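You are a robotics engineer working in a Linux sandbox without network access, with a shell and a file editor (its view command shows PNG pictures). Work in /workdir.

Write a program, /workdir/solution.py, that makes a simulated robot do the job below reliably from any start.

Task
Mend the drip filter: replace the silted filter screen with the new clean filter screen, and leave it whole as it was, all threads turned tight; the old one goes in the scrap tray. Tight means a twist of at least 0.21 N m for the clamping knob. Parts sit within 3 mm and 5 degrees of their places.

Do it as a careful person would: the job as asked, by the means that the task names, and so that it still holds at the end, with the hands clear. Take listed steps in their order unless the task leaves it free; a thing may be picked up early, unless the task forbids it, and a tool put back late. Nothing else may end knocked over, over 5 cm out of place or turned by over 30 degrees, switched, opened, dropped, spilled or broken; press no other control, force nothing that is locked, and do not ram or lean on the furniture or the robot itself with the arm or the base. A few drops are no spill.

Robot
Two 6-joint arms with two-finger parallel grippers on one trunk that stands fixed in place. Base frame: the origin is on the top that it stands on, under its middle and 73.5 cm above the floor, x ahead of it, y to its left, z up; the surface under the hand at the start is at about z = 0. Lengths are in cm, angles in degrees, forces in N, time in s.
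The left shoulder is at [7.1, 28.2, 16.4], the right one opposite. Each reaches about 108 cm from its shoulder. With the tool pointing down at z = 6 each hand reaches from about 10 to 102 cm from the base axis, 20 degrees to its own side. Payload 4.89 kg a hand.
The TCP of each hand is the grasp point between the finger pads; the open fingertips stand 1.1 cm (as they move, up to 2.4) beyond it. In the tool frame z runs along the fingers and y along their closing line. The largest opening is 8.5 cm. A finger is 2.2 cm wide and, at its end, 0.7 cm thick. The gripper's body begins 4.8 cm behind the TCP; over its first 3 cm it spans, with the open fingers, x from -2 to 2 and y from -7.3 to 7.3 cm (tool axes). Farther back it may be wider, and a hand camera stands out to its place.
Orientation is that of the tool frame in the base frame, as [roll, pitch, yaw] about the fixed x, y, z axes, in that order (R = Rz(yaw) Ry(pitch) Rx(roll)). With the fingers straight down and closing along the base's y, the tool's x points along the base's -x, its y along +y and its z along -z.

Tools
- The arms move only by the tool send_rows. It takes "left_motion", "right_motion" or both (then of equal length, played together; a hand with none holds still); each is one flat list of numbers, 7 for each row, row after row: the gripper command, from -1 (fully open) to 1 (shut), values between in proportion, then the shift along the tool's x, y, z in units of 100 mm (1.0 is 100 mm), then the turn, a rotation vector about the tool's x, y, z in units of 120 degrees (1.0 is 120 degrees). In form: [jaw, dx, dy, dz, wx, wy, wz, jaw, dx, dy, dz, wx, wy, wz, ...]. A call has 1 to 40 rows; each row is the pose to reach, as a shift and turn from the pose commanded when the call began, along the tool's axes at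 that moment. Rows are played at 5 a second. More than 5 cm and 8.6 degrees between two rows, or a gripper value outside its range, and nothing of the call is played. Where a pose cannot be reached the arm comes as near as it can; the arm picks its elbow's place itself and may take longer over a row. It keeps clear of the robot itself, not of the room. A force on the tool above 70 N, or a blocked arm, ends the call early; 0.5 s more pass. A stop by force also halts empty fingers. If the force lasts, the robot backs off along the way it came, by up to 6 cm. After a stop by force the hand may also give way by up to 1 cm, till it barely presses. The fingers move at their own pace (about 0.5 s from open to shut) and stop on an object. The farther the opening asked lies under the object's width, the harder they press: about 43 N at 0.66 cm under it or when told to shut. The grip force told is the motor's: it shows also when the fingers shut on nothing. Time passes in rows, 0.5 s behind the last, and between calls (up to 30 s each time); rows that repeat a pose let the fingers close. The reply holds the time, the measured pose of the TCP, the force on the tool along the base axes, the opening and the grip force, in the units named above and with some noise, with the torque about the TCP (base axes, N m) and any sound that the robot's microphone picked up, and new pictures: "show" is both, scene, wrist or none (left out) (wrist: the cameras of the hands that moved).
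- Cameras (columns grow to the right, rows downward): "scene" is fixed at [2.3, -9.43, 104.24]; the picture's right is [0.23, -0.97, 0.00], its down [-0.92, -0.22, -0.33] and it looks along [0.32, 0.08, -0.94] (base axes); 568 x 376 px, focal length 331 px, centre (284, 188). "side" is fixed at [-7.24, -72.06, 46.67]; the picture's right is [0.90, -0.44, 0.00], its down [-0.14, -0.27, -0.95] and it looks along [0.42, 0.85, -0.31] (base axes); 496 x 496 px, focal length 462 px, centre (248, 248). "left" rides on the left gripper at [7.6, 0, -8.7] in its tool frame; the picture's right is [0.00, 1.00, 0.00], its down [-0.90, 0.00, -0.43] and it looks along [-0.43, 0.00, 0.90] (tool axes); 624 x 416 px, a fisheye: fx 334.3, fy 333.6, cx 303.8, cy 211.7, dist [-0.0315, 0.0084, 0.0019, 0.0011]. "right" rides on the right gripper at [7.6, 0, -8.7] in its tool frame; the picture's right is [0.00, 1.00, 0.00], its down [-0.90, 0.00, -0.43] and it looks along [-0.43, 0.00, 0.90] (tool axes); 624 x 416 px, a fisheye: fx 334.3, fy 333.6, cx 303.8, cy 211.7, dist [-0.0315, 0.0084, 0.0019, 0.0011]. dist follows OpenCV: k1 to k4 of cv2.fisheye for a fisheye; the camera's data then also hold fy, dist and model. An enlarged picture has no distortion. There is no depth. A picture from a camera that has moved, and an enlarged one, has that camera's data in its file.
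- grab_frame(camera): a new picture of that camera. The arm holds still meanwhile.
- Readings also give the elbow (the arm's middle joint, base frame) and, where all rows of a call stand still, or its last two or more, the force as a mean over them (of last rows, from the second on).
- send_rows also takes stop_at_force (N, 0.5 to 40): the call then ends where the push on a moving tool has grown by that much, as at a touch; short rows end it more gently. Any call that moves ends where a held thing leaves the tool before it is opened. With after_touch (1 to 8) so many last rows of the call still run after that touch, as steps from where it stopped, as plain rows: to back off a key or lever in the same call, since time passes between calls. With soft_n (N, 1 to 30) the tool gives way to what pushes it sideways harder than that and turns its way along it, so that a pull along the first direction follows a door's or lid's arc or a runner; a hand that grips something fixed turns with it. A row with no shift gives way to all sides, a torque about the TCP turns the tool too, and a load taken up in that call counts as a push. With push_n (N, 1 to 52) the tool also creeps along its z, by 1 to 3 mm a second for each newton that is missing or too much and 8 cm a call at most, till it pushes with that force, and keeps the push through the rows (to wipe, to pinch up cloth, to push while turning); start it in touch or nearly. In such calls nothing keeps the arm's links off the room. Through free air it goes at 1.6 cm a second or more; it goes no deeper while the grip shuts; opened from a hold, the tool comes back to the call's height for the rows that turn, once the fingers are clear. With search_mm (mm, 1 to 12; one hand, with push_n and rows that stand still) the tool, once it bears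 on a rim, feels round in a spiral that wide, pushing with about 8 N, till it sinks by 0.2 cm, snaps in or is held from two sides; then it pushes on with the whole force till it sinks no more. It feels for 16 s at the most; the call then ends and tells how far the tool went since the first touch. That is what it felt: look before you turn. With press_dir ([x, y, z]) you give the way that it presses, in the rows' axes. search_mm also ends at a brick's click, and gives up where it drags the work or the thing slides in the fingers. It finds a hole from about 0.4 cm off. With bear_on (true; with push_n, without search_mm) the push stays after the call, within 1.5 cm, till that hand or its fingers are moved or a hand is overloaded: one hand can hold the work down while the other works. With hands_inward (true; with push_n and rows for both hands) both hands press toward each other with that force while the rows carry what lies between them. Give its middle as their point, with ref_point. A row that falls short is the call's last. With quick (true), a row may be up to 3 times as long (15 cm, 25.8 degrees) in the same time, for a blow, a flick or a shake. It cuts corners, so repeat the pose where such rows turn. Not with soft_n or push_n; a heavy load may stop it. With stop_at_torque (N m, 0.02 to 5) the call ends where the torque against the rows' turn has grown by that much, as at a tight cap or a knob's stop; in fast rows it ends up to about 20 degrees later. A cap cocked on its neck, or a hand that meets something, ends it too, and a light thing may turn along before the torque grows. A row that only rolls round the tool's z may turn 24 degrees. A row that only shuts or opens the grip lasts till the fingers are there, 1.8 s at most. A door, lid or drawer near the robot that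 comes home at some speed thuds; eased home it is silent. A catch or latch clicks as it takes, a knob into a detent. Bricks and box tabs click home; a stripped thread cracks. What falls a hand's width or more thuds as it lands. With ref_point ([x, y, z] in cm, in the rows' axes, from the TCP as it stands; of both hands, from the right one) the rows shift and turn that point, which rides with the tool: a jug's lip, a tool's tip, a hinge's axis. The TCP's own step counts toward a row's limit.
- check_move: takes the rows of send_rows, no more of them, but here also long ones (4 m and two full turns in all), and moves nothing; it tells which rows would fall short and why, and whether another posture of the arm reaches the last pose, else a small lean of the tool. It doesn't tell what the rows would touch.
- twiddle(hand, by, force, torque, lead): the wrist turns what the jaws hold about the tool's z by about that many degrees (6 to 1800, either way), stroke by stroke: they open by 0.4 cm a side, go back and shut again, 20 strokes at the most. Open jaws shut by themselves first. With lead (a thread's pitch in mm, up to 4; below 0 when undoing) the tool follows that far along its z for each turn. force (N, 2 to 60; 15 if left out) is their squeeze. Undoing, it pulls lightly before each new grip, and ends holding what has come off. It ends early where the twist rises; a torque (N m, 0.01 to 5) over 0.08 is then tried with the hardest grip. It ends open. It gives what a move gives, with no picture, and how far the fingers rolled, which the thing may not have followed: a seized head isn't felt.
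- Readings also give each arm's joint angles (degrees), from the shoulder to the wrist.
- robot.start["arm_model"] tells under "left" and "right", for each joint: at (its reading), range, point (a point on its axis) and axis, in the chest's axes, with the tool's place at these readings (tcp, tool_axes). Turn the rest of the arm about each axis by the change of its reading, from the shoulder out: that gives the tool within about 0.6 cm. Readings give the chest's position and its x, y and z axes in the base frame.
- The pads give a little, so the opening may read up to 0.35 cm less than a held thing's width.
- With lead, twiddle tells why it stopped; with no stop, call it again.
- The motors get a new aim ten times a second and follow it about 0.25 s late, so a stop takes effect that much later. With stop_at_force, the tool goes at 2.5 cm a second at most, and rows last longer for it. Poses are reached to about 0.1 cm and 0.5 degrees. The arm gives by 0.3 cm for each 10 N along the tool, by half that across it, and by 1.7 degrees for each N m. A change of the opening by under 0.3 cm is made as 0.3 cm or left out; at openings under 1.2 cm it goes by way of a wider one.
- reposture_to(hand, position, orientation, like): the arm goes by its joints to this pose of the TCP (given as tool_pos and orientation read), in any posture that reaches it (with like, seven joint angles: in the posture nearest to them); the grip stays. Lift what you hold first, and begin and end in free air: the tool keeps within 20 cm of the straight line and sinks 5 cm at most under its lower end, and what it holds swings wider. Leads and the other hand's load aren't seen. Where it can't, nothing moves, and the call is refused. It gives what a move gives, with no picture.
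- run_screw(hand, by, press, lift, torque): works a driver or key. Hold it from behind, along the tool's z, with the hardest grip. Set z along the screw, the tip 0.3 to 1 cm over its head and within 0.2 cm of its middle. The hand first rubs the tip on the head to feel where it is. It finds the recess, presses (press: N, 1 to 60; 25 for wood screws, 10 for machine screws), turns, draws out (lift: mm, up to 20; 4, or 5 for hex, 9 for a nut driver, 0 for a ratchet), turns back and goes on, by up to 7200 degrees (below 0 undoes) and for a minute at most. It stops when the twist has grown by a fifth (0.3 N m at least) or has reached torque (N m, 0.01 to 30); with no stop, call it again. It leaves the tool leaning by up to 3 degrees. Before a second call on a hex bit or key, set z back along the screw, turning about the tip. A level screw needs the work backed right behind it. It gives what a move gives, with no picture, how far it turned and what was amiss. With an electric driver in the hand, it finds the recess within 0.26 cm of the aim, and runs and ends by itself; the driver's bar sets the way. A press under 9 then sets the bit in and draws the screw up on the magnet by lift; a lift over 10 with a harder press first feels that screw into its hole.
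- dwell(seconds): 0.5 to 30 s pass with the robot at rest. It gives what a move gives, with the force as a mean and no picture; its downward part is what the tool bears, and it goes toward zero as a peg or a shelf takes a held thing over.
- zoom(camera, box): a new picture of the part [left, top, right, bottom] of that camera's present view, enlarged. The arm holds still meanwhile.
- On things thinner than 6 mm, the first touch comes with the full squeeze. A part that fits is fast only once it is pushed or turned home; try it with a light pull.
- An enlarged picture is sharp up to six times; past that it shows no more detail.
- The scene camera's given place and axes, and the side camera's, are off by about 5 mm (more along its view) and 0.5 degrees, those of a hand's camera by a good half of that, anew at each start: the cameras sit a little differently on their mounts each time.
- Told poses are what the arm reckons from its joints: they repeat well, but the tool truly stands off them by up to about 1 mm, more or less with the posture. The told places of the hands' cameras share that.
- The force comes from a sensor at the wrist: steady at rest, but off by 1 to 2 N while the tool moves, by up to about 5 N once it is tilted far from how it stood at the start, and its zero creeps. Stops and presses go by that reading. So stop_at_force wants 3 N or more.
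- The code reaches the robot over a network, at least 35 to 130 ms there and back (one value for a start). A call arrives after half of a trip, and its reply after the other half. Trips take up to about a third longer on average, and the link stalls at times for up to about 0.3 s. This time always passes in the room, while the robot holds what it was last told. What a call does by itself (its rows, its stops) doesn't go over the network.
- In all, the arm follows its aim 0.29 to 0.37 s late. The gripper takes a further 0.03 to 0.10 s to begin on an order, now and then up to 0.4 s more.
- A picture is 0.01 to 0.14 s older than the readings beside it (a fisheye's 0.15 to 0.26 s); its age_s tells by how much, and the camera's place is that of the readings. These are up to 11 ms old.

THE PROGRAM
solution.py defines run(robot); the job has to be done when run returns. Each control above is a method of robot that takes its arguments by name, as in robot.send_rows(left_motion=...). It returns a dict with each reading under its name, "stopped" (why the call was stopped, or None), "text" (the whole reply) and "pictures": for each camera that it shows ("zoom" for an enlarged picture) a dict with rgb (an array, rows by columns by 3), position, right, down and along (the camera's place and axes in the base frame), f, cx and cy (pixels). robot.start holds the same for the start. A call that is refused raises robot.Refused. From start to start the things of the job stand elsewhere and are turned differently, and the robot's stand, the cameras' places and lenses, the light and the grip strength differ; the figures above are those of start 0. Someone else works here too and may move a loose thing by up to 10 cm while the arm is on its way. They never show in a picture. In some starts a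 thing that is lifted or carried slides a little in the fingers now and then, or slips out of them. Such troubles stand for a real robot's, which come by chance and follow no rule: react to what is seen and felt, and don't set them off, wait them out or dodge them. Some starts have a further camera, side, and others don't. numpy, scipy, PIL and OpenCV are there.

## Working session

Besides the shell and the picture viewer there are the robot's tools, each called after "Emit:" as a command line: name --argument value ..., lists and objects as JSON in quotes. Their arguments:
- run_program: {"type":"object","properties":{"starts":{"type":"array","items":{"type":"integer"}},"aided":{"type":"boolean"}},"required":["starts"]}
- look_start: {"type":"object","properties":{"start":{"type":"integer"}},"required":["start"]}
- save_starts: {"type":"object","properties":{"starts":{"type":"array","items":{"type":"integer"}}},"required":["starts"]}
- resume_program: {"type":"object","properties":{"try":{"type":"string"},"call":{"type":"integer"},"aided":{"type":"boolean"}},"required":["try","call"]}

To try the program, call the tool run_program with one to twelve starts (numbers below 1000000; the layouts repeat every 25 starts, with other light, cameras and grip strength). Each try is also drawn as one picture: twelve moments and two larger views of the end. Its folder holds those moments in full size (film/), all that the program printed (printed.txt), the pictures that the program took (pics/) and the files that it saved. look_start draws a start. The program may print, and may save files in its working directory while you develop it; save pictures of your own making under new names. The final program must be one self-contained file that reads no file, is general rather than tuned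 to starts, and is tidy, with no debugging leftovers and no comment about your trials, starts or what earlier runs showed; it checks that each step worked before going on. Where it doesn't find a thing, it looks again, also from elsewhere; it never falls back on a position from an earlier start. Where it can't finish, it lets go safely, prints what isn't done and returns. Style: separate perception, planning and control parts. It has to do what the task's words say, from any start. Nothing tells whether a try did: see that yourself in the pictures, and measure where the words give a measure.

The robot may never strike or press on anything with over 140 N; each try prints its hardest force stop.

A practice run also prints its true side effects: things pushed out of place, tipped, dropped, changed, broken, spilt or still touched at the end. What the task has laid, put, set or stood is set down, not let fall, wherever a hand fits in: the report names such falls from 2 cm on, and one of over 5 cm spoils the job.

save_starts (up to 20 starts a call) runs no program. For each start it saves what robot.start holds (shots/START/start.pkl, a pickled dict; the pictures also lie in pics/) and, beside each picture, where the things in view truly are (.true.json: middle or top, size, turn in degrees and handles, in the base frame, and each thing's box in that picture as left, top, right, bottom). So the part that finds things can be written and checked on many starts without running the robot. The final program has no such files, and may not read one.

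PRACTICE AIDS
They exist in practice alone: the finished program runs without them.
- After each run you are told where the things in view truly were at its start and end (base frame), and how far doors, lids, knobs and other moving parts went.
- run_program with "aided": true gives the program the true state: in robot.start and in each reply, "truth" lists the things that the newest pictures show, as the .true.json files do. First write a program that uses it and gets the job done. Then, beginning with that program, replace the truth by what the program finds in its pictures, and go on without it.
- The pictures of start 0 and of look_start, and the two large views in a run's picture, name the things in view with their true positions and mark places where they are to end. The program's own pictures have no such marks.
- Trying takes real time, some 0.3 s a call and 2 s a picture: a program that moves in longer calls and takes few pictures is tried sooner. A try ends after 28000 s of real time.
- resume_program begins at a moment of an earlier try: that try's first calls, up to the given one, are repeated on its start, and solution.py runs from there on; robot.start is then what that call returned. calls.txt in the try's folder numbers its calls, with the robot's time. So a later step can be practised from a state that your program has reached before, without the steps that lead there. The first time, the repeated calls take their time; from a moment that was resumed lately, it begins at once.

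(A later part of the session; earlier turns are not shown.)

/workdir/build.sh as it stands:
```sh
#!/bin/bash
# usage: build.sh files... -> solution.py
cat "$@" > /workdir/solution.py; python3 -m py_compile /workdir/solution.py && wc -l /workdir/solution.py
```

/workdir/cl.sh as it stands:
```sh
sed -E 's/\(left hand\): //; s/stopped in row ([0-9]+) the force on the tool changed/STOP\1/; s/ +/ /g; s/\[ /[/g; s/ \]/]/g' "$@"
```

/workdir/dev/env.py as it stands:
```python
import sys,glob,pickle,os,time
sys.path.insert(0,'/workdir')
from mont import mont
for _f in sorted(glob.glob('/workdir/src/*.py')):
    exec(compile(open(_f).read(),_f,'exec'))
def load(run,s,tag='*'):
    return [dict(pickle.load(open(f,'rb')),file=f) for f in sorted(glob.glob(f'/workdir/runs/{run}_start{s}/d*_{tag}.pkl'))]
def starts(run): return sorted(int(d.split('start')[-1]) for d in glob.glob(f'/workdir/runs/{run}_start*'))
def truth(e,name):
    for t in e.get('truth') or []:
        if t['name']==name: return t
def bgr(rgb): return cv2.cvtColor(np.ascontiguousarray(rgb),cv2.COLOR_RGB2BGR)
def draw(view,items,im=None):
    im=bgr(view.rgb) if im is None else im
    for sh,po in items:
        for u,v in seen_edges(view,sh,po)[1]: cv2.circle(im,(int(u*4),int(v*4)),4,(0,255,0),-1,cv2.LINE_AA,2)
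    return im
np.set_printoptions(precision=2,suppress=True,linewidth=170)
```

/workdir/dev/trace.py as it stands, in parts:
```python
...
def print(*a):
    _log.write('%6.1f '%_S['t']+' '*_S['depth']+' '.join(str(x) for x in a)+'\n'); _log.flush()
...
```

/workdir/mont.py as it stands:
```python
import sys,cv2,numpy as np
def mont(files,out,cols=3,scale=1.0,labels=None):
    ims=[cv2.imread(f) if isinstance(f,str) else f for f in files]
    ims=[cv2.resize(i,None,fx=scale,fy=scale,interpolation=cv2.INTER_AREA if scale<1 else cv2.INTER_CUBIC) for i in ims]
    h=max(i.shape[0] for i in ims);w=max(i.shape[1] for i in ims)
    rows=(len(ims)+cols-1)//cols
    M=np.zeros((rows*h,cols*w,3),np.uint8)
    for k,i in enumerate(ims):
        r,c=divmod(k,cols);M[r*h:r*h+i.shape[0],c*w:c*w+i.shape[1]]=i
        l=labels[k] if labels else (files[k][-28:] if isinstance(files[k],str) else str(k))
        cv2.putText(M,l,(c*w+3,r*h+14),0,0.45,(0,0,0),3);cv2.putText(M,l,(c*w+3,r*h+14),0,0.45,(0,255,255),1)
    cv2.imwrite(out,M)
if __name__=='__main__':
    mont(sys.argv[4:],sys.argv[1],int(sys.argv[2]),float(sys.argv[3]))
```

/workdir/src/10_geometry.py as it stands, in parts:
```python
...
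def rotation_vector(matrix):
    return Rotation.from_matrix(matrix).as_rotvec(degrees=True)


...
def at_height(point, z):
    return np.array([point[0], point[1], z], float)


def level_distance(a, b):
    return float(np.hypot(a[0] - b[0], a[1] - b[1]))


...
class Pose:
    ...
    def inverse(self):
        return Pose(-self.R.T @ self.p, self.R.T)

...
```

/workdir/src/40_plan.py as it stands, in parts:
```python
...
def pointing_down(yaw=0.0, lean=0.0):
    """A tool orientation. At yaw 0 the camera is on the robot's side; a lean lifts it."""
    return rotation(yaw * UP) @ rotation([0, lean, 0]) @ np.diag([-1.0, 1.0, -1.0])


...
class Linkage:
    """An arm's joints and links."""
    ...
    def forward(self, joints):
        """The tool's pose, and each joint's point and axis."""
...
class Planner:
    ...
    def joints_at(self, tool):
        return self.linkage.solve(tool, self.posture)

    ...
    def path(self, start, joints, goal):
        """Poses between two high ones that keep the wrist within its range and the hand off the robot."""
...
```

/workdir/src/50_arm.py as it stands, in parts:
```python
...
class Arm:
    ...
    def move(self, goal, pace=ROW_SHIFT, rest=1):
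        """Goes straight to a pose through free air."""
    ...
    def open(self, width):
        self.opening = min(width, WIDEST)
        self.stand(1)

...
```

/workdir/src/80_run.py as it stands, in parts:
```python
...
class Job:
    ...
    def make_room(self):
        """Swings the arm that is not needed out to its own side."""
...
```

```bash
cd /workdir; cat > lg.sh <<'E'
r=$1; shift
for s in "$@"; do echo "=== $s"; grep -E "While|Not done|Error|mended|FORCED|Traceback" runs/${r}_start$s/log.txt | ./cl.sh | cut -c1-150 | awk '{k=$0; sub(/^ *[0-9.]+ /,"",k); if(k==p){c++}else{if(c)print "   (x" c+1 ")"; c=0; print}; p=k} END{if(c)print "   (x" c+1 ")"}' | grep -v ": forced"; done
E
cat > sec.sh <<'E'
awk -v a=$3 -v b=$4 '$1>=a && $1<=b' runs/$1_start$2/log.txt | ./cl.sh | cut -c1-190
E
chmod +x lg.sh sec.sh; ./lg.sh 022 15 21 1 5 12 2 4 7 10 13
```

```text
=== 15
 329.4 FORCED DROP clean screen [40.06 9.79 23.96]
 482.3 While trying to fit the housing: the housing is no longer where it was.
 547.6 FORCED DROP housing [43.34 31.58 24.03]
 616.3 While trying to fit the housing: the hand cannot get to [30.2 50. 12.3] that way.
 714.9 FORCED DROP clamping knob [43.93 16.76 21.97]
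1041.3 The filter is mended.
=== 21
 191.2 FORCED DROP housing [26.18 11.41 23.99]
 237.5 While trying to take off the housing: the hand cannot get to [35.2 42.4 12.3] that way.
 240.7 While trying to take off the housing: the hand cannot get to [41.6 -2.1 30.] that way.
 344.2 FORCED DROP pressure cone [41.92 -3.67 22.02]
 526.0 FORCED DROP silted screen [34.09 3.16 24.03]
 946.7 The filter is mended.
=== 1
 156.9 FORCED DROP clamping knob [32.66 -5.68 22.04]
 458.1 FORCED DROP clean screen [24.33 -1.22 23.97]
 636.2 FORCED DROP housing [35.38 -2.4 24.01]
 708.8 While trying to fit the housing: the hand cannot get to [32.1 41.6 7.6] that way.
 712.1 While trying to fit the housing: the hand cannot get to [32.1 -1.8 29.8] that way.
 715.2 While trying to fit the housing: the hand cannot get to [50.2 -2.5 29.8] that way.
 762.5 While trying to fit the housing: the part slipped out of the fingers.
 961.8 While trying to fit the housing: the housing was not found.
   (x5)
1752.7 Not done: fit the housing; screw the clamping knob tight; see that the silted screen is still in the tray
=== 5
 196.7 FORCED DROP housing [28.18 -4.95 23.95]
 380.0 FORCED DROP silted screen [33.78 -5.98 23.99]
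 659.0 FORCED DROP clamping knob [26.34 -10.85 21.97]
 944.3 While trying to screw the clamping knob tight: the clamping knob was not found.
   (x9)
3021.0 Not done: screw the clamping knob tight; see that the silted screen is still in the tray
=== 12
 200.3 FORCED DROP housing [43.89 14.49 24.]
 238.3 While trying to take off the housing: the part slipped out of the fingers.
 315.6 While trying to take off the pressure cone: the part slipped out of the fingers.
 404.9 FORCED DROP silted screen [28.64 -4.68 23.97]
 636.8 FORCED DROP pressure cone [43.89 13.87 21.98]
 981.8 The filter is mended.
=== 2
 152.3 FORCED DROP clamping knob [42.45 -5.75 21.96]
 179.4 While trying to take off the clamping knob: there is no room for the hand.
   (x9)
 211.2 Not done: take off the clamping knob; take off the housing; take off the pressure cone; put the silted screen in the scrap tray; fit the clean 
=== 4
 199.4 FORCED DROP housing [24.78 28.61 24.05]
 284.9 While trying to take off the housing: the hand cannot get to [35.6 40.4 12.3] that way.
 380.0 FORCED DROP pressure cone [27.21 26.57 21.98]
 576.6 FORCED DROP silted screen [25.64 27.21 23.97]
 899.1 While trying to screw the clamping knob tight: the fingers did not shut on the clamping knob.
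1162.4 The filter is mended.
=== 7
 238.0 FORCED DROP pressure cone [41.23 -1.64 22.02]
 332.0 While trying to take off the pressure cone: the pressure cone is no longer where it was.
 455.2 Traceback (most recent call last):
UnboundLocalError: cannot access local variable 'goal' where it is not associated with a value
=== 10
 299.7 FORCED DROP silted screen [41.39 15.98 24.02]
 363.5 While trying to put the silted screen in the scrap tray: the hand cannot get to [41.7 40.4 4.2] that way.
 369.4 While trying to put the silted screen in the scrap tray: the hand cannot get to [29. -22. 27.8] that way.
 373.7 While trying to put the silted screen in the scrap tray: the hand cannot get to [29.4 2. 27.9] that way.
 571.3 FORCED DROP housing [29.68 -5.59 24.04]
 792.9 FORCED DROP clamping knob [35.83 -12.01 21.99]
1136.9 The filter is mended.
=== 13
 200.3 FORCED DROP housing [34.05 -9.96 23.98]
 430.6 FORCED DROP clean screen [26.33 -9.17 24.05]
 652.6 FORCED DROP clamping knob [39.3 -9.67 21.98]
 732.0 While trying to screw the clamping knob tight: something is in the way of the clamping knob.
   (x9)
1015.4 While trying to take the hand clear: the left hand was stopped: stopped in row 8 the force on the tool passed its limit at 70 N (the readings a
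1027.2 Not done: screw the clamping knob tight; see that the silted screen is still in the tray
```

```bash
cd /workdir; echo == 13; ./sec.sh 022 13 652 790; ./sec.sh 022 13 975 1030; echo == 1; ./sec.sh 022 1 636 770; echo == 4;  ./sec.sh 022 4 850 960
```

```text
== 13
 652.6 FORCED DROP clamping knob [39.3 -9.67 21.98]
 652.6 While trying to screw the clamping knob tight: forced.
 652.6 recover
 662.7 sightings #103 clamping knob [39.8 -19.5 2.6] [41.3 -31.3 2.1] true [39.9, -19.4, 2.5]
 675.9 fit_anyhow #106 clamping knob 0.65 ev 117 col 0.96 [39.9 -19.39 2.44] tilt 90.2 hd -9 err [-0. 0.01 -0.06] true tilt 90
 675.9 pick_up clamping knob
 688.7 fit_near #107 clamping knob 0.86 [39.89 -19.41 2.53] tilt 90.1 err [-0.01 -0.01 0.03] true tilt 90
 693.5 fit_near #108 clamping knob 0.83 [39.91 -19.4 2.5] tilt 90.1 err [0.01 -0. 0.] true tilt 90
 698.3 fit_near #109 clamping knob 0.85 [39.9 -19.4 2.49] tilt 89.9 err [0. -0. -0.01] true tilt 90
 704.4 shut_on w 3.43 F [-1. -0.3 2.9]
 706.9 fit_held #110 clamping knob 0.73 moved [0.16 0.15 0.01] swing 0.5 tilt 90.4 err [0.01 0.01 0.02] true tilt 90
 716.5 is_bare_board [33.53 23.76 0.9] True
 716.5 set_down
 716.5 fit_held #112 clamping knob 0.78 moved [0. -0. -0.] swing 0.1 tilt 90.1 err [-0.03 0.01 0.04] true tilt 90
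 724.6 fit_held #113 clamping knob 0.69 moved [-0.03 0.22 0.62] swing 1.3 tilt 89.8 err [-0.08 0.02 0.02] true tilt 90
 732.0 stop: row 5 the force [33.74, 23.43, 6.86] [-2.1, 7.8, -1.3] [-0.39, -0.23, 0.23] 4.11
 732.0 fit_held #114 clamping knob 0.76 moved [-0. -0.01 0.03] swing 0.2 tilt 89.7 err [-0.03 -0.02 -0.01] true tilt 90
 732.0 While trying to screw the clamping knob tight: something is in the way of the clamping knob.
 732.0 recover
 737.5 fit_held #115 clamping knob 0.78 moved [0.01 -0.26 0.36] swing 1.0 tilt 89.3 err [-0.01 0.02 -0.06] true tilt 90
 744.6 is_bare_board [41.03 -8.36 0.9] True
 744.6 set_down
 744.6 fit_held #117 clamping knob 0.75 moved [0.01 0. 0.06] swing 0.3 tilt 89.5 err [-0.02 -0.01 0.04] true tilt 90
 750.2 fit_held #118 clamping knob 0.73 moved [0. 0.01 0.04] swing 0.1 tilt 90.0 err [0.03 -0.04 0.] true tilt 90
 756.7 stop: row 13 the force [41.24, -8.44, 5.1] [-0.3, 0.1, 0.4] [0.06, -0.03, 0.03] 3.43
 760.8 pick_up clamping knob
 763.4 fit_near #119 clamping knob 0.88 [41.01 -8.22 2.5] tilt 90.2 err [0.01 -0.02 0.] true tilt 90
 775.1 fit_near #120 clamping knob 0.86 [41.01 -8.23 2.47] tilt 89.6 err [0.01 -0.03 -0.03] true tilt 90
 781.2 fit_near #121 clamping knob 0.75 [41.04 -8.24 2.48] tilt 89.3 err [0.04 -0.04 -0.02] true tilt 90
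 787.4 shut_on w 3.43 F [-0.1 -1. 5.3]
 789.7 fit_held #122 clamping knob 0.82 moved [-0.07 -0.15 0.02] swing 0.5 tilt 89.8 err [-0.07 0.03 -0.] true tilt 90
 980.5 is_bare_board [47.15 -0.46 0.9] True
 980.5 set_down
 980.5 fit_held #159 clamping knob 0.84 moved [0.01 0.01 -0.03] swing 0.6 tilt 62.7 err [-0.03 0.06 -0.01] true tilt 63
 991.0 fit_held #160 clamping knob 0.83 moved [-0.01 -0. 0.] swing 0.2 tilt 0.3 err [0.02 0.01 0.01] true tilt 0
 996.0 stop: row 7 the force [46.61, -1.78, 4.53] [0.1, -1.6, -0.1] [0.27, -0.15, 0.16] 3.43
 996.0 fit_held #161 clamping knob 0.82 moved [-0. -0. 0.] swing 0.1 tilt 0.4 err [0.08 -0.02 0.] true tilt 0
 996.0 While trying to screw the clamping knob tight: something is in the way of the clamping knob.
 996.0 recover
 999.7 fit_held #162 clamping knob 0.86 moved [0. 0. 0.01] swing 0.5 tilt 0.9 err [0.02 -0.01 0.05] true tilt 1
1008.9 is_bare_board [25.59 27.88 0.9] True
1008.9 set_down
1008.9 fit_held #164 clamping knob 0.81 moved [-0. -0. 0.01] swing 0.2 tilt 62.9 err [-0.04 -0.04 0.03] true tilt 63
1015.4 stop: row 8 the force [26.95, 28.1, 6.43] [0.4, -0.2, 3.1] [-0.11, -0.25, 0.0] 4.37
1015.4 While trying to take the hand clear: the left hand was stopped: stopped in row 8 the force on the tool passed its limit at 70 N (the readings are from after the stop); the commanded p
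1015.4 recover
1017.5 recover
1027.2 Not done: screw the clamping knob tight; see that the silted screen is still in the tray
== 1
 636.2 FORCED DROP housing [35.38 -2.4 24.01]
 636.2 While trying to fit the housing: forced.
 636.2 recover
 639.6 pick_up housing
 646.8 sightings #97 housing [57.2 8.5 2.8] [34.8 1.7 6.] true [35.1, 2.5, 6.3]
 659.2 fit_anyhow #100 housing 0.29 ev -102 col 0.62 [36.99 18.45 7.89] tilt 88.4 hd -26 err [1.89 15.95 1.59] true tilt 173
 670.1 fit_anyhow #103 housing 0.33 ev -77 col 1.00 [60.14 8.11 -0.27] tilt 102.8 hd 180 err [25.04 5.61 -6.57] true tilt 173
 681.9 fit_anyhow #106 housing 0.77 ev 166 col 0.82 [35.13 2.45 6.24] tilt 172.9 hd 61 err [0.03 -0.05 -0.06] true tilt 173
 690.2 fit_near #107 housing 0.92 [35.08 2.43 6.28] tilt 173.3 err [-0.02 -0.07 -0.02] true tilt 173
 695.7 fit_near #108 housing 0.82 [35.1 2.44 6.28] tilt 173.3 err [0. -0.06 -0.02] true tilt 173
 697.2 shut_on w 5.53 F [-0.2 -0.4 0.6]
 699.5 fit_held #109 housing 0.73 moved [-0.02 -0.21 0.16] swing 4.5 tilt 176.9 err [-0.06 0.03 -0.02] true tilt 176
 705.4 is_bare_board [33.58 38.94 0.9] True
 705.4 set_down
 705.4 fit_held #111 housing 0.79 moved [-0.06 -0.13 -0.07] swing 2.0 tilt 134.9 err [-0. -0. -0.01] true tilt 135
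 708.8 While trying to fit the housing: the hand cannot get to [32.1 41.6 7.6] that way.
 708.8 recover
 708.8 fit_held #112 housing 0.76 moved [0.02 -0.01 -0.] swing 0.2 tilt 90.0 err [0.08 0.03 0.03] true tilt 90
 712.1 While trying to fit the housing: the hand cannot get to [32.1 -1.8 29.8] that way.
 712.1 recover
 712.1 fit_held #113 housing 0.79 moved [-0.01 0. 0.] swing 0.1 tilt 95.0 err [0.05 -0.01 0.02] true tilt 95
 715.2 While trying to fit the housing: the hand cannot get to [50.2 -2.5 29.8] that way.
 715.2 recover
 715.2 fit_held #114 housing 0.82 moved [0.01 0. 0.01] swing 0.2 tilt 97.3 err [0.03 -0.02 -0.03] true tilt 97
 719.3 is_bare_board [42.97 47.64 0.9] True
 719.3 set_down
 719.3 fit_held #116 housing 0.79 moved [0.01 -0. -0.02] swing 0.2 tilt 134.8 err [-0.01 -0.09 -0.] true tilt 135
 724.6 fit_held #117 housing 0.71 moved [0.02 0.01 0.02] swing 0.3 tilt 90.1 err [0.01 -0.04 -0.09] true tilt 90
 732.3 stop: row 13 the force [40.87, 49.85, 4.33] [-0.5, 0.7, 2.9] [0.12, 0.09, 0.03] 5.53
 735.7 pick_up housing
 739.4 fit_near #118 housing 0.88 [43.09 47.69 3.68] tilt 90.1 err [0.09 -0.01 -0.02] true tilt 90
 745.1 fit_near #119 housing 0.84 [43.04 47.7 3.66] tilt 89.5 err [0.04 -0. -0.04] true tilt 90
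 751.8 fit_near #120 housing 0.77 [43.03 47.7 3.64] tilt 89.8 err [0.03 0. -0.06] true tilt 90
 753.4 shut_on w 5.47 F [0.7 -0.9 1.]
 755.7 fit_held #121 housing 0.74 moved [0.02 -0.07 0.02] swing 0.1 tilt 89.9 err [-0.02 -0.03 -0.04] true tilt 90
 760.0 is_bare_board [42.97 47.64 0.9] True
 760.0 set_down
 760.0 fit_held #123 housing 0.75 moved [0. 0. -0.01] swing 0.2 tilt 44.7 err [0.06 -0.03 -0.06] true tilt 45
 762.5 stop: row 6 the held t [44.33, 47.9, 29.96] [0.3, -0.9, 1.2] [0.16, 0.14, 0.03] 0.0
 762.5 While trying to fit the housing: the part slipped out of the fingers.
 762.5 recover
 765.9 pick_up housing
== 4
 854.2 fit_near #138 rod 0.45 [36.18 17.26 12.15] tilt 0.0 err [-0.12 0.06 2.75] true tilt 0
 857.2 find_plan #139 (array([35.85, 17.4 , 0.]), 74)
 860.6 fit_near #140 rod 0.85 [36.27 17.26 12.15] tilt 0.0 err [-0.03 0.06 2.75] true tilt 0
 860.6 fit_held #141 housing 0.84 moved [-0. 0.01 0.] swing 0.1 tilt 0.5 err [0.02 0.01 -0.01] true tilt 0
 863.8 fit_held #142 housing 0.83 moved [0. -0. -0.] swing 0.1 tilt 0.1 err [0.07 -0.02 -0.05] true tilt 0
 873.5 stop: row 33 the force [36.34, 17.25, 14.54] [-0.8, -1.1, -0.1] [0.14, -0.09, -0.02] 5.59
 873.5 lower_to True underside [36.32 17.22 6.35] rod [36.27 17.26] F [-0.8 -1.1 -0.1]
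 877.3 fit_near #143 housing 0.80 [36.29 17.2 11.49] tilt 0.3 err [-0.01 0. -0.11] true tilt 0
 877.3 Done: fit the housing.
 882.9 fit_near #144 clamping knob 0.93 [20.55 19.58 1.67] tilt 0.4 err [-0.05 0.08 -0.03] true tilt 0
 882.9 pick_up clamping knob
 884.5 fit_near #145 clamping knob 0.93 [20.55 19.58 1.66] tilt 0.6 err [-0.05 0.08 -0.04] true tilt 0
 889.6 fit_near #146 clamping knob 0.91 [20.55 19.55 1.67] tilt 0.3 err [-0.05 0.05 -0.03] true tilt 0
 893.5 fit_near #147 clamping knob 0.11 [20.55 19.22 1.65] tilt 0.6 err [-2.75 0.72 -0.05] true tilt 0
 899.1 While trying to screw the clamping knob tight: the fingers did not shut on the clamping knob.
 899.1 recover
 905.0 fit_near #148 clamping knob 0.23 [21.96 18.3 1.79] tilt 0.4 err [-1.34 -0.2 0.09] true tilt 0
 909.5 sightings #149 clamping knob [17.1 -7.4 2.1] [25.9 -1.5 2.6] true [23.3, 18.5, 1.7]
 923.0 fit_anyhow #152 clamping knob 0.34 ev -65 col 0.00 [16.83 -7.74 3.03] tilt 92.9 hd 92 err [-6.47 -26.24 1.33] true tilt 0
 942.4 fit_anyhow #155 clamping knob 0.41 ev -17 col 0.05 [26.29 -0.98 -0.79] tilt 84.8 hd 2 err [2.99 -19.48 -2.49] true tilt 0
 955.5 sightings #156 clamping knob [23.1 18.4 1.7] [20.1 46.1 2.6] true [23.3, 18.5, 1.7]
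```

View /workdir/runs/022_start13/film.png

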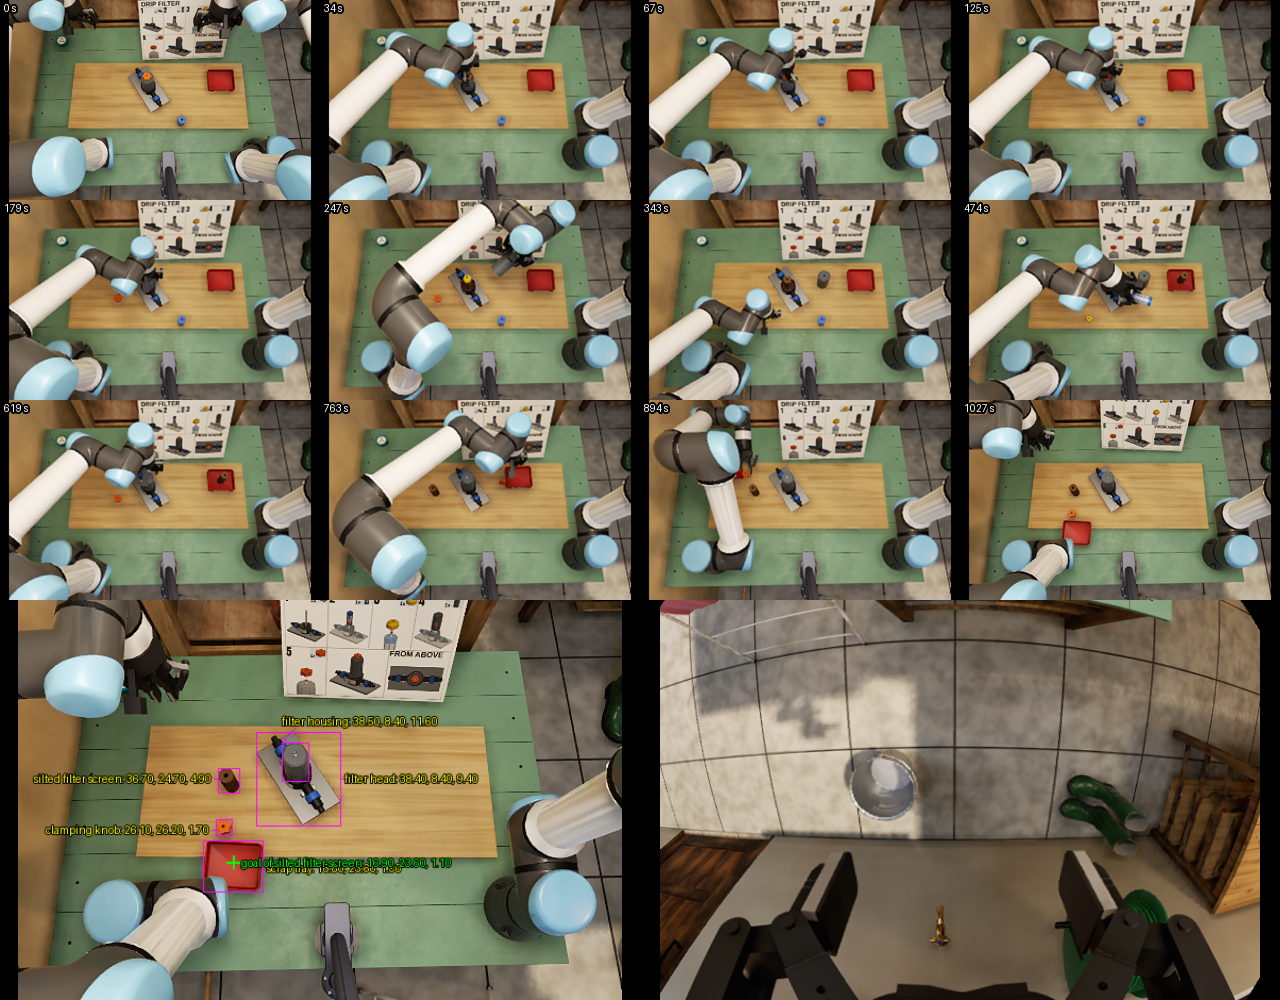

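```bash
cd /workdir; python3 - <<'E'
exec(open('dev/env.py').read())
fs=[glob.glob('runs/022_start13/d%03d_*'%n)[0] for n in (103,107,109,110,111,113,116,120,122,123,160,163)]
mont([bgr(pickle.load(open(f,'rb'))['pic']['rgb']) for f in fs],'v/a.png',4,0.6,[f[5:] for f in fs])
E
```

```text
(no output)
```

View /workdir/v/a.png

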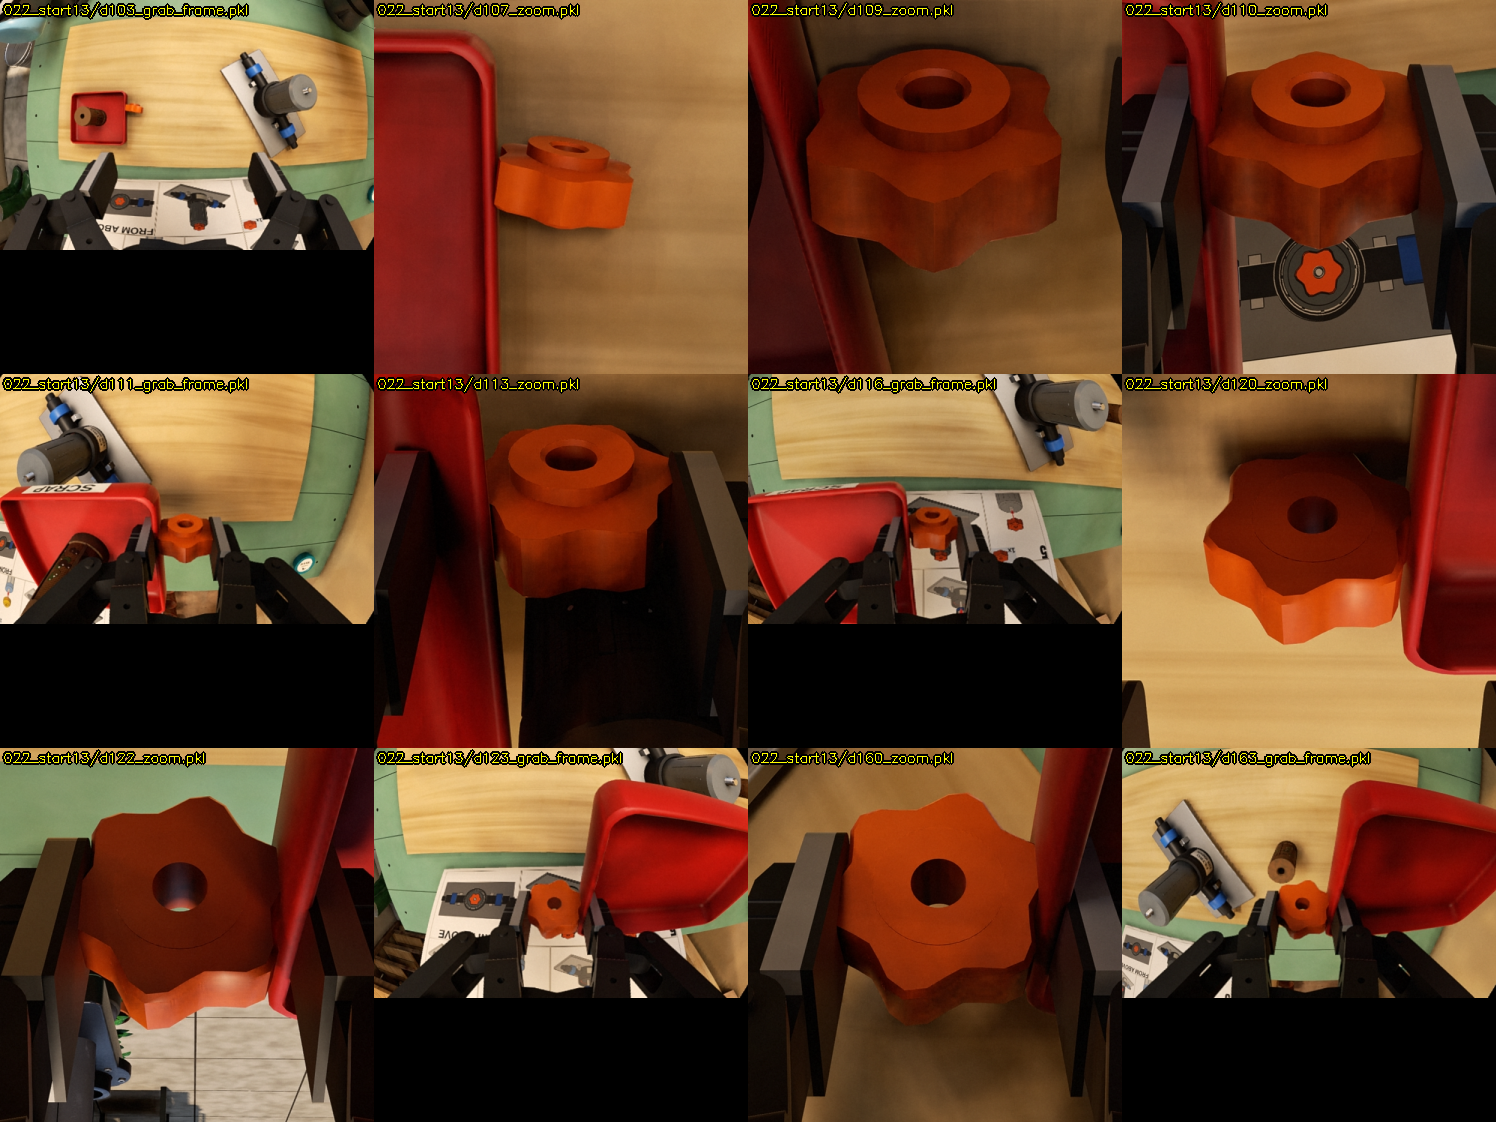

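```bash
cd /workdir; cat > dev/x7.py <<'E'
def DEV(j):
    a,P=j.arm,j.pilot; j.make_room()
    a.move(Pose(np.array([38,20,32.]),pointing_down()))
    a.open(4)
    rng=np.random.default_rng(int(j.spare_arm.pose.p[1]*1000+a.joints[0]*10)%1000); out=[]
    while len(out)<500:
        yaw,lean=rng.uniform(-180,180),rng.choice([0,36,45,54,63])*rng.choice([-1,1])
        goal=Pose(np.array([rng.uniform(18,52),rng.uniform(-30,55),rng.choice([5,9,28])]),pointing_down(yaw,lean))
        q=P.planner.joints_at(goal)
        if q is None: continue
        high=Pose(at_height(goal.p,30),goal.R)
        try: poses=P.planner.path(a.aim,a.joints,high)+[goal]
        except Trouble: continue
        rows=[]
        for p in poses:
            s=a.aim.inverse()@p; rows+=[float(x) for x in (0,*s.p/10,*rotation_vector(s.R)/120)]
        try: t=j.robot.check_move(left_motion=rows)['text']
        except Exception as e: t='EXC '+str(e)
        out.append((goal.p,yaw,lean,q,P.planner.joints_at(high),len(poses),t))
    _pk.dump(out,open('reach.pkl','wb'))
E
./build.sh src/*.py dev/trace.py dev/x7.py
```

```text
1888 /workdir/solution.py
```

Emit:
run_program --starts '[0,1]' --aided true

```text
start 0: the program ran to its end; ended at 46 s after 507 calls; force stops 0; side effects: none; picture: runs/023_start0/film.png
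truly, at the start (base frame, cm): filter head middle [39.1, 14.5, 9.4], turned -86.0 degrees; clean filter screen middle [19.8, -7.5, 4.9], turned 162.0 degrees; filter housing middle [39.1, 14.5, 11.6], turned -86.0 degrees; clamping knob middle [39.1, 14.5, 17.5], turned -86.0 degrees; filter scrap top [33.1, -8.4, 1.3], turned 10.0 degrees; drip filter leaflet middle [64.4, -6.6, 13.3], turned -90.0 degrees; scrap tray middle [33.1, -8.4, 2.2], turned 10.0 degrees; filter parts board middle [35.1, 11.7, 0.5], turned -88.0 degrees
truly, at the end (base frame, cm): filter head middle [39.1, 14.5, 9.4], turned -86.0 degrees; clean filter screen middle [19.8, -7.5, 4.9], turned 162.0 degrees; filter housing middle [39.1, 14.5, 11.6], turned -86.0 degrees; clamping knob middle [39.1, 14.5, 17.5], turned -86.0 degrees; filter scrap top [33.1, -8.4, 1.3], turned 10.0 degrees; filter parts board middle [35.1, 11.7, 0.5], turned -88.0 degrees; scrap tray middle [33.1, -8.4, 2.2], turned 10.0 degrees; drip filter leaflet middle [64.4, -6.6, 13.3], turned -90.0 degrees

start 1: the program ran to its end; ended at 53 s after 507 calls; force stops 0; side effects: none; picture: runs/023_start1/film.png
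truly, at the start (base frame, cm): filter head middle [36.9, 17.5, 9.4], turned -116.0 degrees; clean filter screen middle [22.7, -3.9, 4.9], turned -148.0 degrees; filter housing middle [36.9, 17.5, 11.6], turned -116.0 degrees; clamping knob middle [36.9, 17.5, 17.5], turned -116.0 degrees; filter scrap top [43.0, -19.8, 1.3], turned -86.0 degrees; drip filter leaflet middle [64.3, -6.8, 13.3], turned -90.0 degrees; basil seed tin lid middle [66.0, 59.2, 1.8], turned 96.0 degrees; basil seed tin middle [66.0, 59.2, 1.0], turned 96.0 degrees; scrap tray middle [43.0, -19.8, 2.2], turned -86.0 degrees; filter parts board middle [33.9, 10.6, 0.5], turned -86.0 degrees
truly, at the end (base frame, cm): filter head middle [36.9, 17.5, 9.4], turned -116.0 degrees; clean filter screen middle [22.7, -3.9, 4.9], turned -148.0 degrees; filter housing middle [36.9, 17.5, 11.6], turned -116.0 degrees; clamping knob middle [36.9, 17.5, 17.5], turned -116.0 degrees; filter scrap top [43.0, -19.8, 1.3], turned -86.0 degrees; filter parts board middle [33.9, 10.6, 0.5], turned -86.0 degrees; drip filter leaflet middle [64.3, -6.8, 13.3], turned -90.0 degrees
```

```bash
cd /workdir; cat runs/023_start0/log.txt | tail -5; python3 - <<'E'
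import pickle,re,collections,numpy as np
np.set_printoptions(precision=0,suppress=True,linewidth=200)
D=pickle.load(open('runs/023_start0/reach.pkl','rb'))+pickle.load(open('runs/023_start1/reach.pkl','rb'))
C=collections.Counter(re.sub(r'[-\d.]+','N',d[-1])[:330] for d in D)
for k,v in C.most_common(14): print(v,k)
E
```

```text
886 every row is in reach
62 left hand would fall short: row N, N (row N: joint N at its end (N is at the shoulder); short by N cm and N degrees; another posture of the arm reaches the last pose)
13 left hand would fall short: row N (row N: the arm would meet the robot's body; short by N cm and N degrees; no clear posture reaches the last pose from here; it does with the tool turned by [N, N, N] degrees about the base axes)
11 left hand would fall short: row N, N (row N: the arm would meet the other arm; short by N cm and N degrees; no clear posture reaches the last pose from here; it does with the tool turned by [N, N, N] degrees about the base axes)
10 left hand would fall short: row N, N (row N: the arm would meet the robot's body; short by N cm and N degrees; no clear posture reaches the last pose from here; it does with the tool turned by [N, N, N] degrees about the base axes)
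5 left hand would fall short: row N (row N: the arm would meet the robot's body; short by N cm and N degrees; another posture of the arm reaches the last pose)
4 left hand would fall short: row N (row N: the arm would meet the other arm; short by N cm and N degrees; no clear posture reaches the last pose from here; it does with the tool turned by [N, N, N] degrees about the base axes)
3 left hand would fall short: row N, N (row N: the arm would meet the robot's body; short by N cm and N degrees; no clear posture reaches the last pose from here)
2 left hand would fall short: row N, N (row N: the arm would meet the robot's body; short by N cm and N degrees; another posture of the arm reaches the last pose)
2 left hand would fall short: row N (row N: the arm would meet the other arm; short by N cm and N degrees; another posture of the arm reaches the last pose)
1 left hand would fall short: row N, N (row N: the arm would meet the other arm; short by N cm and N degrees; another posture of the arm reaches the last pose)
1 left hand would fall short: row N, N, N (row N: the arm would meet the robot's body; short by N cm and N degrees; another posture of the arm reaches the last pose)
```

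```bash
cd /workdir; python3 - <<'E'
import pickle,re,collections,numpy as np
np.set_printoptions(precision=0,suppress=True,linewidth=200)
D=pickle.load(open('runs/023_start0/reach.pkl','rb'))+pickle.load(open('runs/023_start1/reach.pkl','rb'))
st=pickle.load(open('shots/0/start.pkl','rb')); print(st['arm_model']['left']['range'])
J=[d for d in D if 'at its end' in d[-1]]
for d in J[:14]: print(d[0],round(d[1]),d[2],d[3],d[4],d[5],d[-1][28:110])
B=[d for d in D if 'meet' in d[-1]]
for d in B[:24]: print(d[0],round(d[1]),d[2],d[3],d[5],d[-1][28:120])
ok=[d for d in D if 'every' in d[-1]]
print(np.min([d[3] for d in ok],0),np.max([d[3] for d in ok],0))
E
```

```text
[[-170.0, 170.0], [-95.0, 112.0], [0.0, 0.0], [2.0, 164.0], [-66.0, 273.0], [-170.0, 170.0], [-175.0, 175.0]]
[27.  0.  5.] 170 -36 [  38.   23.    0.  108.   98.   74. -157.] [  38.   10.    0.   85.   62.   74. -157.] 4 row 3, 4 (row 3: joint 6 at its end (1 is at the shoulder); short by 0.9 cm and 30
[20.  4.  5.] 167 -45 [  39.   21.    0.  113.   92.   72. -161.] [  39.    6.    0.   91.   55.   72. -161.] 4 row 3, 4 (row 3: joint 6 at its end (1 is at the shoulder); short by 0.9 cm and 27
[29. -8.  5.] 147 36 [  57.   25.    0.  132.  190.  104. -160.] [  57.   -4.    0.  116.  146.  104. -160.] 4 row 3, 4 (row 3: joint 6 at its end (1 is at the shoulder); short by 0.8 cm and 22
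[32. -7. 28.] 166 63 [  65.    9.    0.  124.  185.  134. -151.] [  65.    7.    0.  123.  182.  134. -151.] 4 row 3, 4 (row 3: joint 6 at its end (1 is at the shoulder); short by 1.0 cm and 30
[51. -4.  5.] 158 45 [  39.   35.    0.  121.  200.  102. -168.] [  39.    8.    0.  110.  162.  102. -168.] 4 row 3, 4 (row 3: joint 6 at its end (1 is at the shoulder); short by 0.5 cm and 15
[ 32. -27.  28.] 141 63 [  67.   26.    0.  102.  188.  115. -166.] [  67.   24.    0.  101.  186.  115. -166.] 4 row 3, 4 (row 3: joint 6 at its end (1 is at the shoulder); short by 1.1 cm and 19
[45. -8. 28.] 180 0 [  40.   18.    0.   78.   97.   90. -140.] [  40.   18.    0.   76.   94.   90. -140.] 4 row 3, 4 (row 3: joint 6 at its end (1 is at the shoulder); short by 1.5 cm and 43
[ 30. -23.   5.] 177 36 [  70.   39.    0.   96.  151.  123. -118.] [  70.   22.    0.   81.  119.  123. -118.] 4 row 3, 4 (row 3: joint 6 at its end (1 is at the shoulder); short by 2.9 cm and 57
[ 41. -12.   9.] 159 63 [  57.   41.    0.  119.  218.  121. -162.] [  57.   15.    0.  114.  187.  121. -162.] 4 row 3, 4 (row 3: joint 6 at its end (1 is at the shoulder); short by 0.8 cm and 22
[ 19. -19.  28.] 153 54 [  80.   14.    0.  110.  163.  131. -141.] [  80.   12.    0.  108.  160.  131. -141.] 4 row 3, 4 (row 3: joint 6 at its end (1 is at the shoulder); short by 1.9 cm and 38
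[ 27. -16.  28.] 149 -63 [  51.   56.    0.   23.   17.   72. -171.] [  51.   58.    0.   16.   12.   72. -171.] 4 row 3, 4 (row 3: joint 6 at its end (1 is at the shoulder); short by 0.8 cm and 16
[36. 54.  9.] -166 0 [-47. -17.   0. 144. 128.  90. 147.] [-47. -29.   0. 118.  89.  90. 147.] 4 row 3, 4 (row 3: joint 6 at its end (1 is at the shoulder); short by 1.5 cm and 35
[ 48. -21.   9.] 173 45 [  56.   42.    0.   93.  168.  122. -141.] [  56.   27.    0.   82.  142.  122. -141.] 4 row 3, 4 (row 3: joint 6 at its end (1 is at the shoulder); short by 1.9 cm and 39
[27.  2.  5.] 175 45 [  64.   24.    0.  140.  192.  127. -131.] [  64.  -11.    0.  125.  141.  127. -131.] 4 row 3, 4 (row 3: joint 6 at its end (1 is at the shoulder); short by 1.2 cm and 43
[ 26. -16.  28.] -95 36 [ 65.  38.   0.  47.  53. 107. -25.] 3 row 2, 3 (row 2: the arm would meet the other arm; short by 3.1 cm and 8.0 degrees; no clear
[24. 46.  9.] -44 -45 [-123.  -56.    0.  156.   56.   81. -170.] 2 row 1, 2 (row 1: the arm would meet the robot's body; short by 14.9 cm and 31.0 degrees; no 
[50. 47.  5.] -17 -54 [-51.  29.   0. 159. 215.  41. -56.] 2 row 2 (row 2: the arm would meet the robot's body; short by 3.3 cm and 0.0 degrees; another 
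[30. 45.  9.] -52 -63 [ -98.  -21.    0.  155.   75.   63. -165.] 2 row 1, 2 (row 1: the arm would meet the robot's body; short by 13.6 cm and 42.0 degrees; no 
[20. -9.  9.] 2 -63 [ 84.  31.   0. 120. 159. 153.  81.] 2 row 1, 2 (row 1: the arm would meet the robot's body; short by 1.9 cm and 3.0 degrees; no cl
[ 33. -21.   9.] -136 36 [ 66.  42.   0.  74. 101. 123. -65.] 3 row 2, 3 (row 2: the arm would meet the other arm; short by 4.0 cm and 14.0 degrees; another
[19. 14.  5.] -10 -63 [ 77.  49.   0. 159. 246. 145.  46.] 2 row 2 (row 2: the arm would meet the robot's body; short by 13.4 cm and 0.0 degrees; no clea
[20. 44.  9.] 120 45 [-124.  -55.    0.  156.   56.   93.   -3.] 3 row 2, 3 (row 2: the arm would meet the robot's body; short by 15.0 cm and 64.0 degrees; no 
[ 22. -14.   5.] 45 -63 [ 79.  47.   0.  77.  77. 138. 146.] 2 row 2 (row 2: the arm would meet the other arm; short by 5.4 cm and 0.0 degrees; no clear po
[ 24. -18.   5.] -118 36 [ 70.  42.   0.  76.  93. 116. -42.] 3 row 2, 3 (row 2: the arm would meet the other arm; short by 3.5 cm and 11.0 degrees; no clea
[ 28. -29.   9.] 89 0 [ 62.  40.   0.  74. 114.  90. 151.] 3 row 3 (row 3: the arm would meet the other arm; short by 6.4 cm and 0.0 degrees; no clear po
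[ 45. -26.   5.] -169 54 [  64.   54.    0.   76.  149.  142. -114.] 4 row 4 (row 4: the arm would meet the other arm; short by 5.0 cm and 0.0 degrees; no clear po
[ 35. -18.  28.] -125 45 [ 65.  40.   0.  49.  62. 128. -50.] 3 row 2, 3 (row 2: the arm would meet the other arm; short by 3.6 cm and 12.0 degrees; no clea
[22. 38.  9.] 99 0 [-38. -67.   0. 157.  90.  90.  62.] 3 row 3 (row 3: the arm would meet the robot's body; short by 14.7 cm and 0.0 degrees; no clea
[41. 48. 28.] -3 -45 [-65. -55.   0. 144. 110.  49. -60.] 2 row 1, 2 (row 1: the arm would meet the robot's body; short by 3.6 cm and 6.0 degrees; no cl
[39. 45. 28.] -4 -36 [-55. -54.   0. 140. 106.  59. -54.] 2 row 2 (row 2: the arm would meet the robot's body; short by 0.5 cm and 0.0 degrees; no clear
[23. 32. 28.] -108 -45 [ -52.  -40.    0.  126.   42.   76. -166.] 3 row 3 (row 3: the arm would meet the robot's body; short by 0.7 cm and 0.0 degrees; no clear
[29. 55. 28.] 143 63 [-108.  -30.    0.  129.   40.   59.   17.] 3 row 1, 2 (row 1: the arm would meet the robot's body; short by 2.7 cm and 12.0 degrees; anot
[36. 35.  5.] -135 63 [  26.   46.    0.  159.  238.  147. -128.] 3 row 3 (row 3: the arm would meet the robot's body; short by 12.1 cm and 0.0 degrees; no clea
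[41. 44. 28.] -9 -54 [-70. -65.   0. 147.  97.  37. -72.] 2 row 1, 2 (row 1: the arm would meet the robot's body; short by 5.9 cm and 14.0 degrees; no c
[ 20. -19.  28.] -19 -63 [ 83.  20.   0. 108. 168. 144.  44.] 2 row 1, 2 (row 1: the arm would meet the robot's body; short by 3.5 cm and 5.0 degrees; no cl
[ 28. -21.  28.] 86 -36 [ 65.  50.   0.  27.  44. 106. 156.] 3 row 2, 3 (row 2: the arm would meet the other arm; short by 6.5 cm and 14.0 degrees; no clea
[21. 26.  9.] 32 45 [-13. -15.   0. 144.  85.  77.  14.] 2 row 2 (row 2: the arm would meet the robot's body; short by 9.6 cm and 0.0 degrees; another 
[24.  3.  5.] -97 -54 [ 14.  19.   0. 159. 189.  37. -77.] 3 row 3 (row 3: the arm would meet the robot's body; short by 0.9 cm and 0.0 degrees; no clear
[ -90.  -69.    0.   19.   24.   27. -171.] [ 86.  57.   0. 159. 250. 153. 171.]
```

```bash
cd /workdir; python3 - <<'E'
exec(open('dev/env.py').read())
np.set_printoptions(precision=0,suppress=True,linewidth=200)
rows=[]
for s in (0,1):
    st=pickle.load(open(f'shots/{s}/start.pkl','rb')); K=Linkage(st,'left')
    for d in pickle.load(open(f'runs/023_start{s}/reach.pkl','rb')):
        if 'at its end' in d[-1]: continue
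        f=[]
        for q in (d[3],d[4]):
            if q is None: continue
            t,p,a=K.forward(q); f.append([level_distance(p[i],p[0]) for i in (4,5,6)]+[level_distance(t.p,p[0]),q[3]])
        f=np.array(f); rows.append((np.r_[f[:,:4].min(0),f[:,4].max()],'body' if 'body' in d[-1] else 'other' if 'other arm' in d[-1] else 'ok',d))
print(K.points)
B=sorted([r for r in rows if r[1]=='body'],key=lambda r:r[0][0])
for r in B: print(r[0],r[2][0],round(r[2][1]),r[2][2],r[2][3])
ok=np.array([r[0] for r in rows if r[1]=='ok'])
for i in range(5): print(i,np.percentile(ok[:,i],[0,0.5,1,2,5,10,90,95,98,99]))
print([ (r[2][0].round().tolist(),round(r[2][3][0])) for r in rows if r[1]=='other'])
E
```

```text
[[ 6. 42. 16.]
 [12. 29. 16.]
 [12. 29. 16.]
 [-1. 38. 58.]
 [35. 54. 59.]
 [40. 42. 59.]
 [49. 47. 49.]]
[  1.  13.  17.  17. 157.] [22. 38.  9.] 99 0 [-38. -67.   0. 157.  90.  90.  62.]
[  1.  13.  24.  35. 147.] [41. 44. 28.] -9 -54 [-70. -65.   0. 147.  97.  37. -72.]
[  1.  13.  18.  27. 135.] [19. 18. 28.] -92 -63 [ -62.  -63.    0.  135.   12.   67. -168.]
[  1.  13.  17.  17. 157.] [23. 47.  9.] -67 0 [ -65.  -63.    0.  157.   94.   90. -133.]
[  2.  13.  16.  16. 128.] [21. 48. 28.] -157 0 [-79. -62.   0. 128.  66.  90. 124.]
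[  3.  14.  18.  18. 128.] [24. 40. 28.] -33 0 [-40. -55.   0. 128.  73.  90. -73.]
[  3.  14.  15.  15. 156.] [21. 44.  9.] 2 0 [-68. -76.   0. 156.  80.  90. -65.]
[  3.  14.  15.  15. 156.] [20. 48.  9.] 147 0 [-88. -78.   0. 156.  78.  90.  59.]
[  3.  14.  15.  18. 156.] [24. 46.  9.] -44 -45 [-123.  -56.    0.  156.   56.   81. -170.]
[  4.  14.  13.  14. 156.] [20. 44.  9.] 120 45 [-124.  -55.    0.  156.   56.   93.   -3.]
[  4.  14.  26.  35. 144.] [41. 48. 28.] -3 -45 [-65. -55.   0. 144. 110.  49. -60.]
[  5.  14.  25.  33. 140.] [39. 45. 28.] -4 -36 [-55. -54.   0. 140. 106.  59. -54.]
[  7.  15.  14.  14. 127.] [18. 36. 28.] 11 0 [-51. -70.   0. 127.  57.  90. -40.]
[  9.  16.  14.  17. 159.] [21. 36.  9.] 101 63 [-99. -33.   0. 159.  63.  88.   1.]
[ 11.  18.  20.  19. 126.] [23. 32. 28.] -108 -45 [ -52.  -40.    0.  126.   42.   76. -166.]
[ 12.  18.  22.  26. 154.] [32. 39.  9.] 115 54 [-76. -27.   0. 154.  80.  60.  25.]
[ 12.  18.  23.  23. 150.] [25. 28.  9.] -115 -36 [ -31.  -31.    0.  150.   88.   71. -151.]
[ 13.  19.  21.  24. 155.] [30. 45.  9.] -52 -63 [ -98.  -21.    0.  155.   75.   63. -165.]
[ 13.  19.  24.  29. 159.] [34. 51.  5.] 147 63 [-101.   -8.    0.  159.   98.   50.   25.]
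[ 13.  19.  22.  19. 149.] [21. 31.  9.] 46 36 [-30. -29.   0. 149.  84.  81.  13.]
[ 14.  19.  26.  31. 159.] [19. 14.  5.] -10 -63 [ 77.  49.   0. 159. 246. 145.  46.]
[ 14.  19.  26.  30. 159.] [36. 35.  5.] -135 63 [  26.   46.    0.  159.  238.  147. -128.]
[ 14.  19.  30.  38. 160.] [43. 51.  5.] -28 -63 [ -78.    5.    0.  160.  136.   31. -123.]
[ 15.  20.  34.  43. 159.] [24.  3.  5.] -97 -54 [ 14.  19.   0. 159. 189.  37. -77.]
[ 15.  20.  34.  44. 159.] [50. 47.  5.] -17 -54 [-51.  29.   0. 159. 215.  41. -56.]
[ 17.  22.  24.  26. 129.] [29. 55. 28.] 143 63 [-108.  -30.    0.  129.   40.   59.   17.]
[ 19.  23.  22.  17. 150.] [23. 46.  5.] 93 54 [-84.  -6.   0. 150.  90.  82.   6.]
[ 19.  24.  25.  21. 147.] [25. 34.  5.] -125 -45 [ -38.   -9.    0.  147.   95.   78. -167.]
[ 20.  24.  26.  22. 144.] [21. 26.  9.] 32 45 [-13. -15.   0. 144.  85.  77.  14.]
[ 24.  27.  26.  23. 142.] [22. 25.  9.] -136 -63 [ -22.   -2.    0.  142.   79.   70. -169.]
[ 24.  28.  25.  15. 139.] [20. 36.  9.] 14 54 [-22.  -5.   0. 139.  81.  97.  -5.]
[ 27.  31.  39.  46. 140.] [22. -1.  5.] -16 -63 [ 76.  41.   0. 140. 225. 141.  39.]
[ 41.  43.  52.  53. 120.] [20. -9.  9.] 2 -63 [ 84.  31.   0. 120. 159. 153.  81.]
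[ 45.  47.  57.  63. 108.] [ 20. -19.  28.] -19 -63 [ 83.  20.   0. 108. 168. 144.  44.]
0 [ 1.  4.  5.  8. 12. 17. 60. 65. 70. 71.]
1 [13. 14. 14. 15. 18. 22. 62. 66. 71. 72.]
2 [17. 20. 21. 23. 26. 30. 68. 72. 76. 78.]
3 [15. 18. 18. 19. 23. 28. 69. 74. 77. 79.]
4 [ 19.  36.  47.  51.  62.  76. 147. 152. 156. 157.]
[([26.0, -16.0, 28.0], 65), ([33.0, -21.0, 9.0], 66), ([22.0, -14.0, 5.0], 79), ([24.0, -18.0, 5.0], 70), ([28.0, -29.0, 9.0], 62), ([45.0, -26.0, 5.0], 64), ([35.0, -18.0, 28.0], 65), ([28.0, -21.0, 28.0], 65), ([33.0, -28.0, 9.0], 73), ([21.0, -29.0, 5.0], 80), ([27.0, -24.0, 5.0], 70), ([44.0, -30.0, 5.0], 67), ([37.0, -21.0, 5.0], 64), ([27.0, -23.0, 9.0], 74), ([36.0, -15.0, 5.0], 67), ([28.0, -18.0, 9.0], 67), ([44.0, -26.0, 5.0], 61), ([23.0, -14.0, 28.0], 67)]
```

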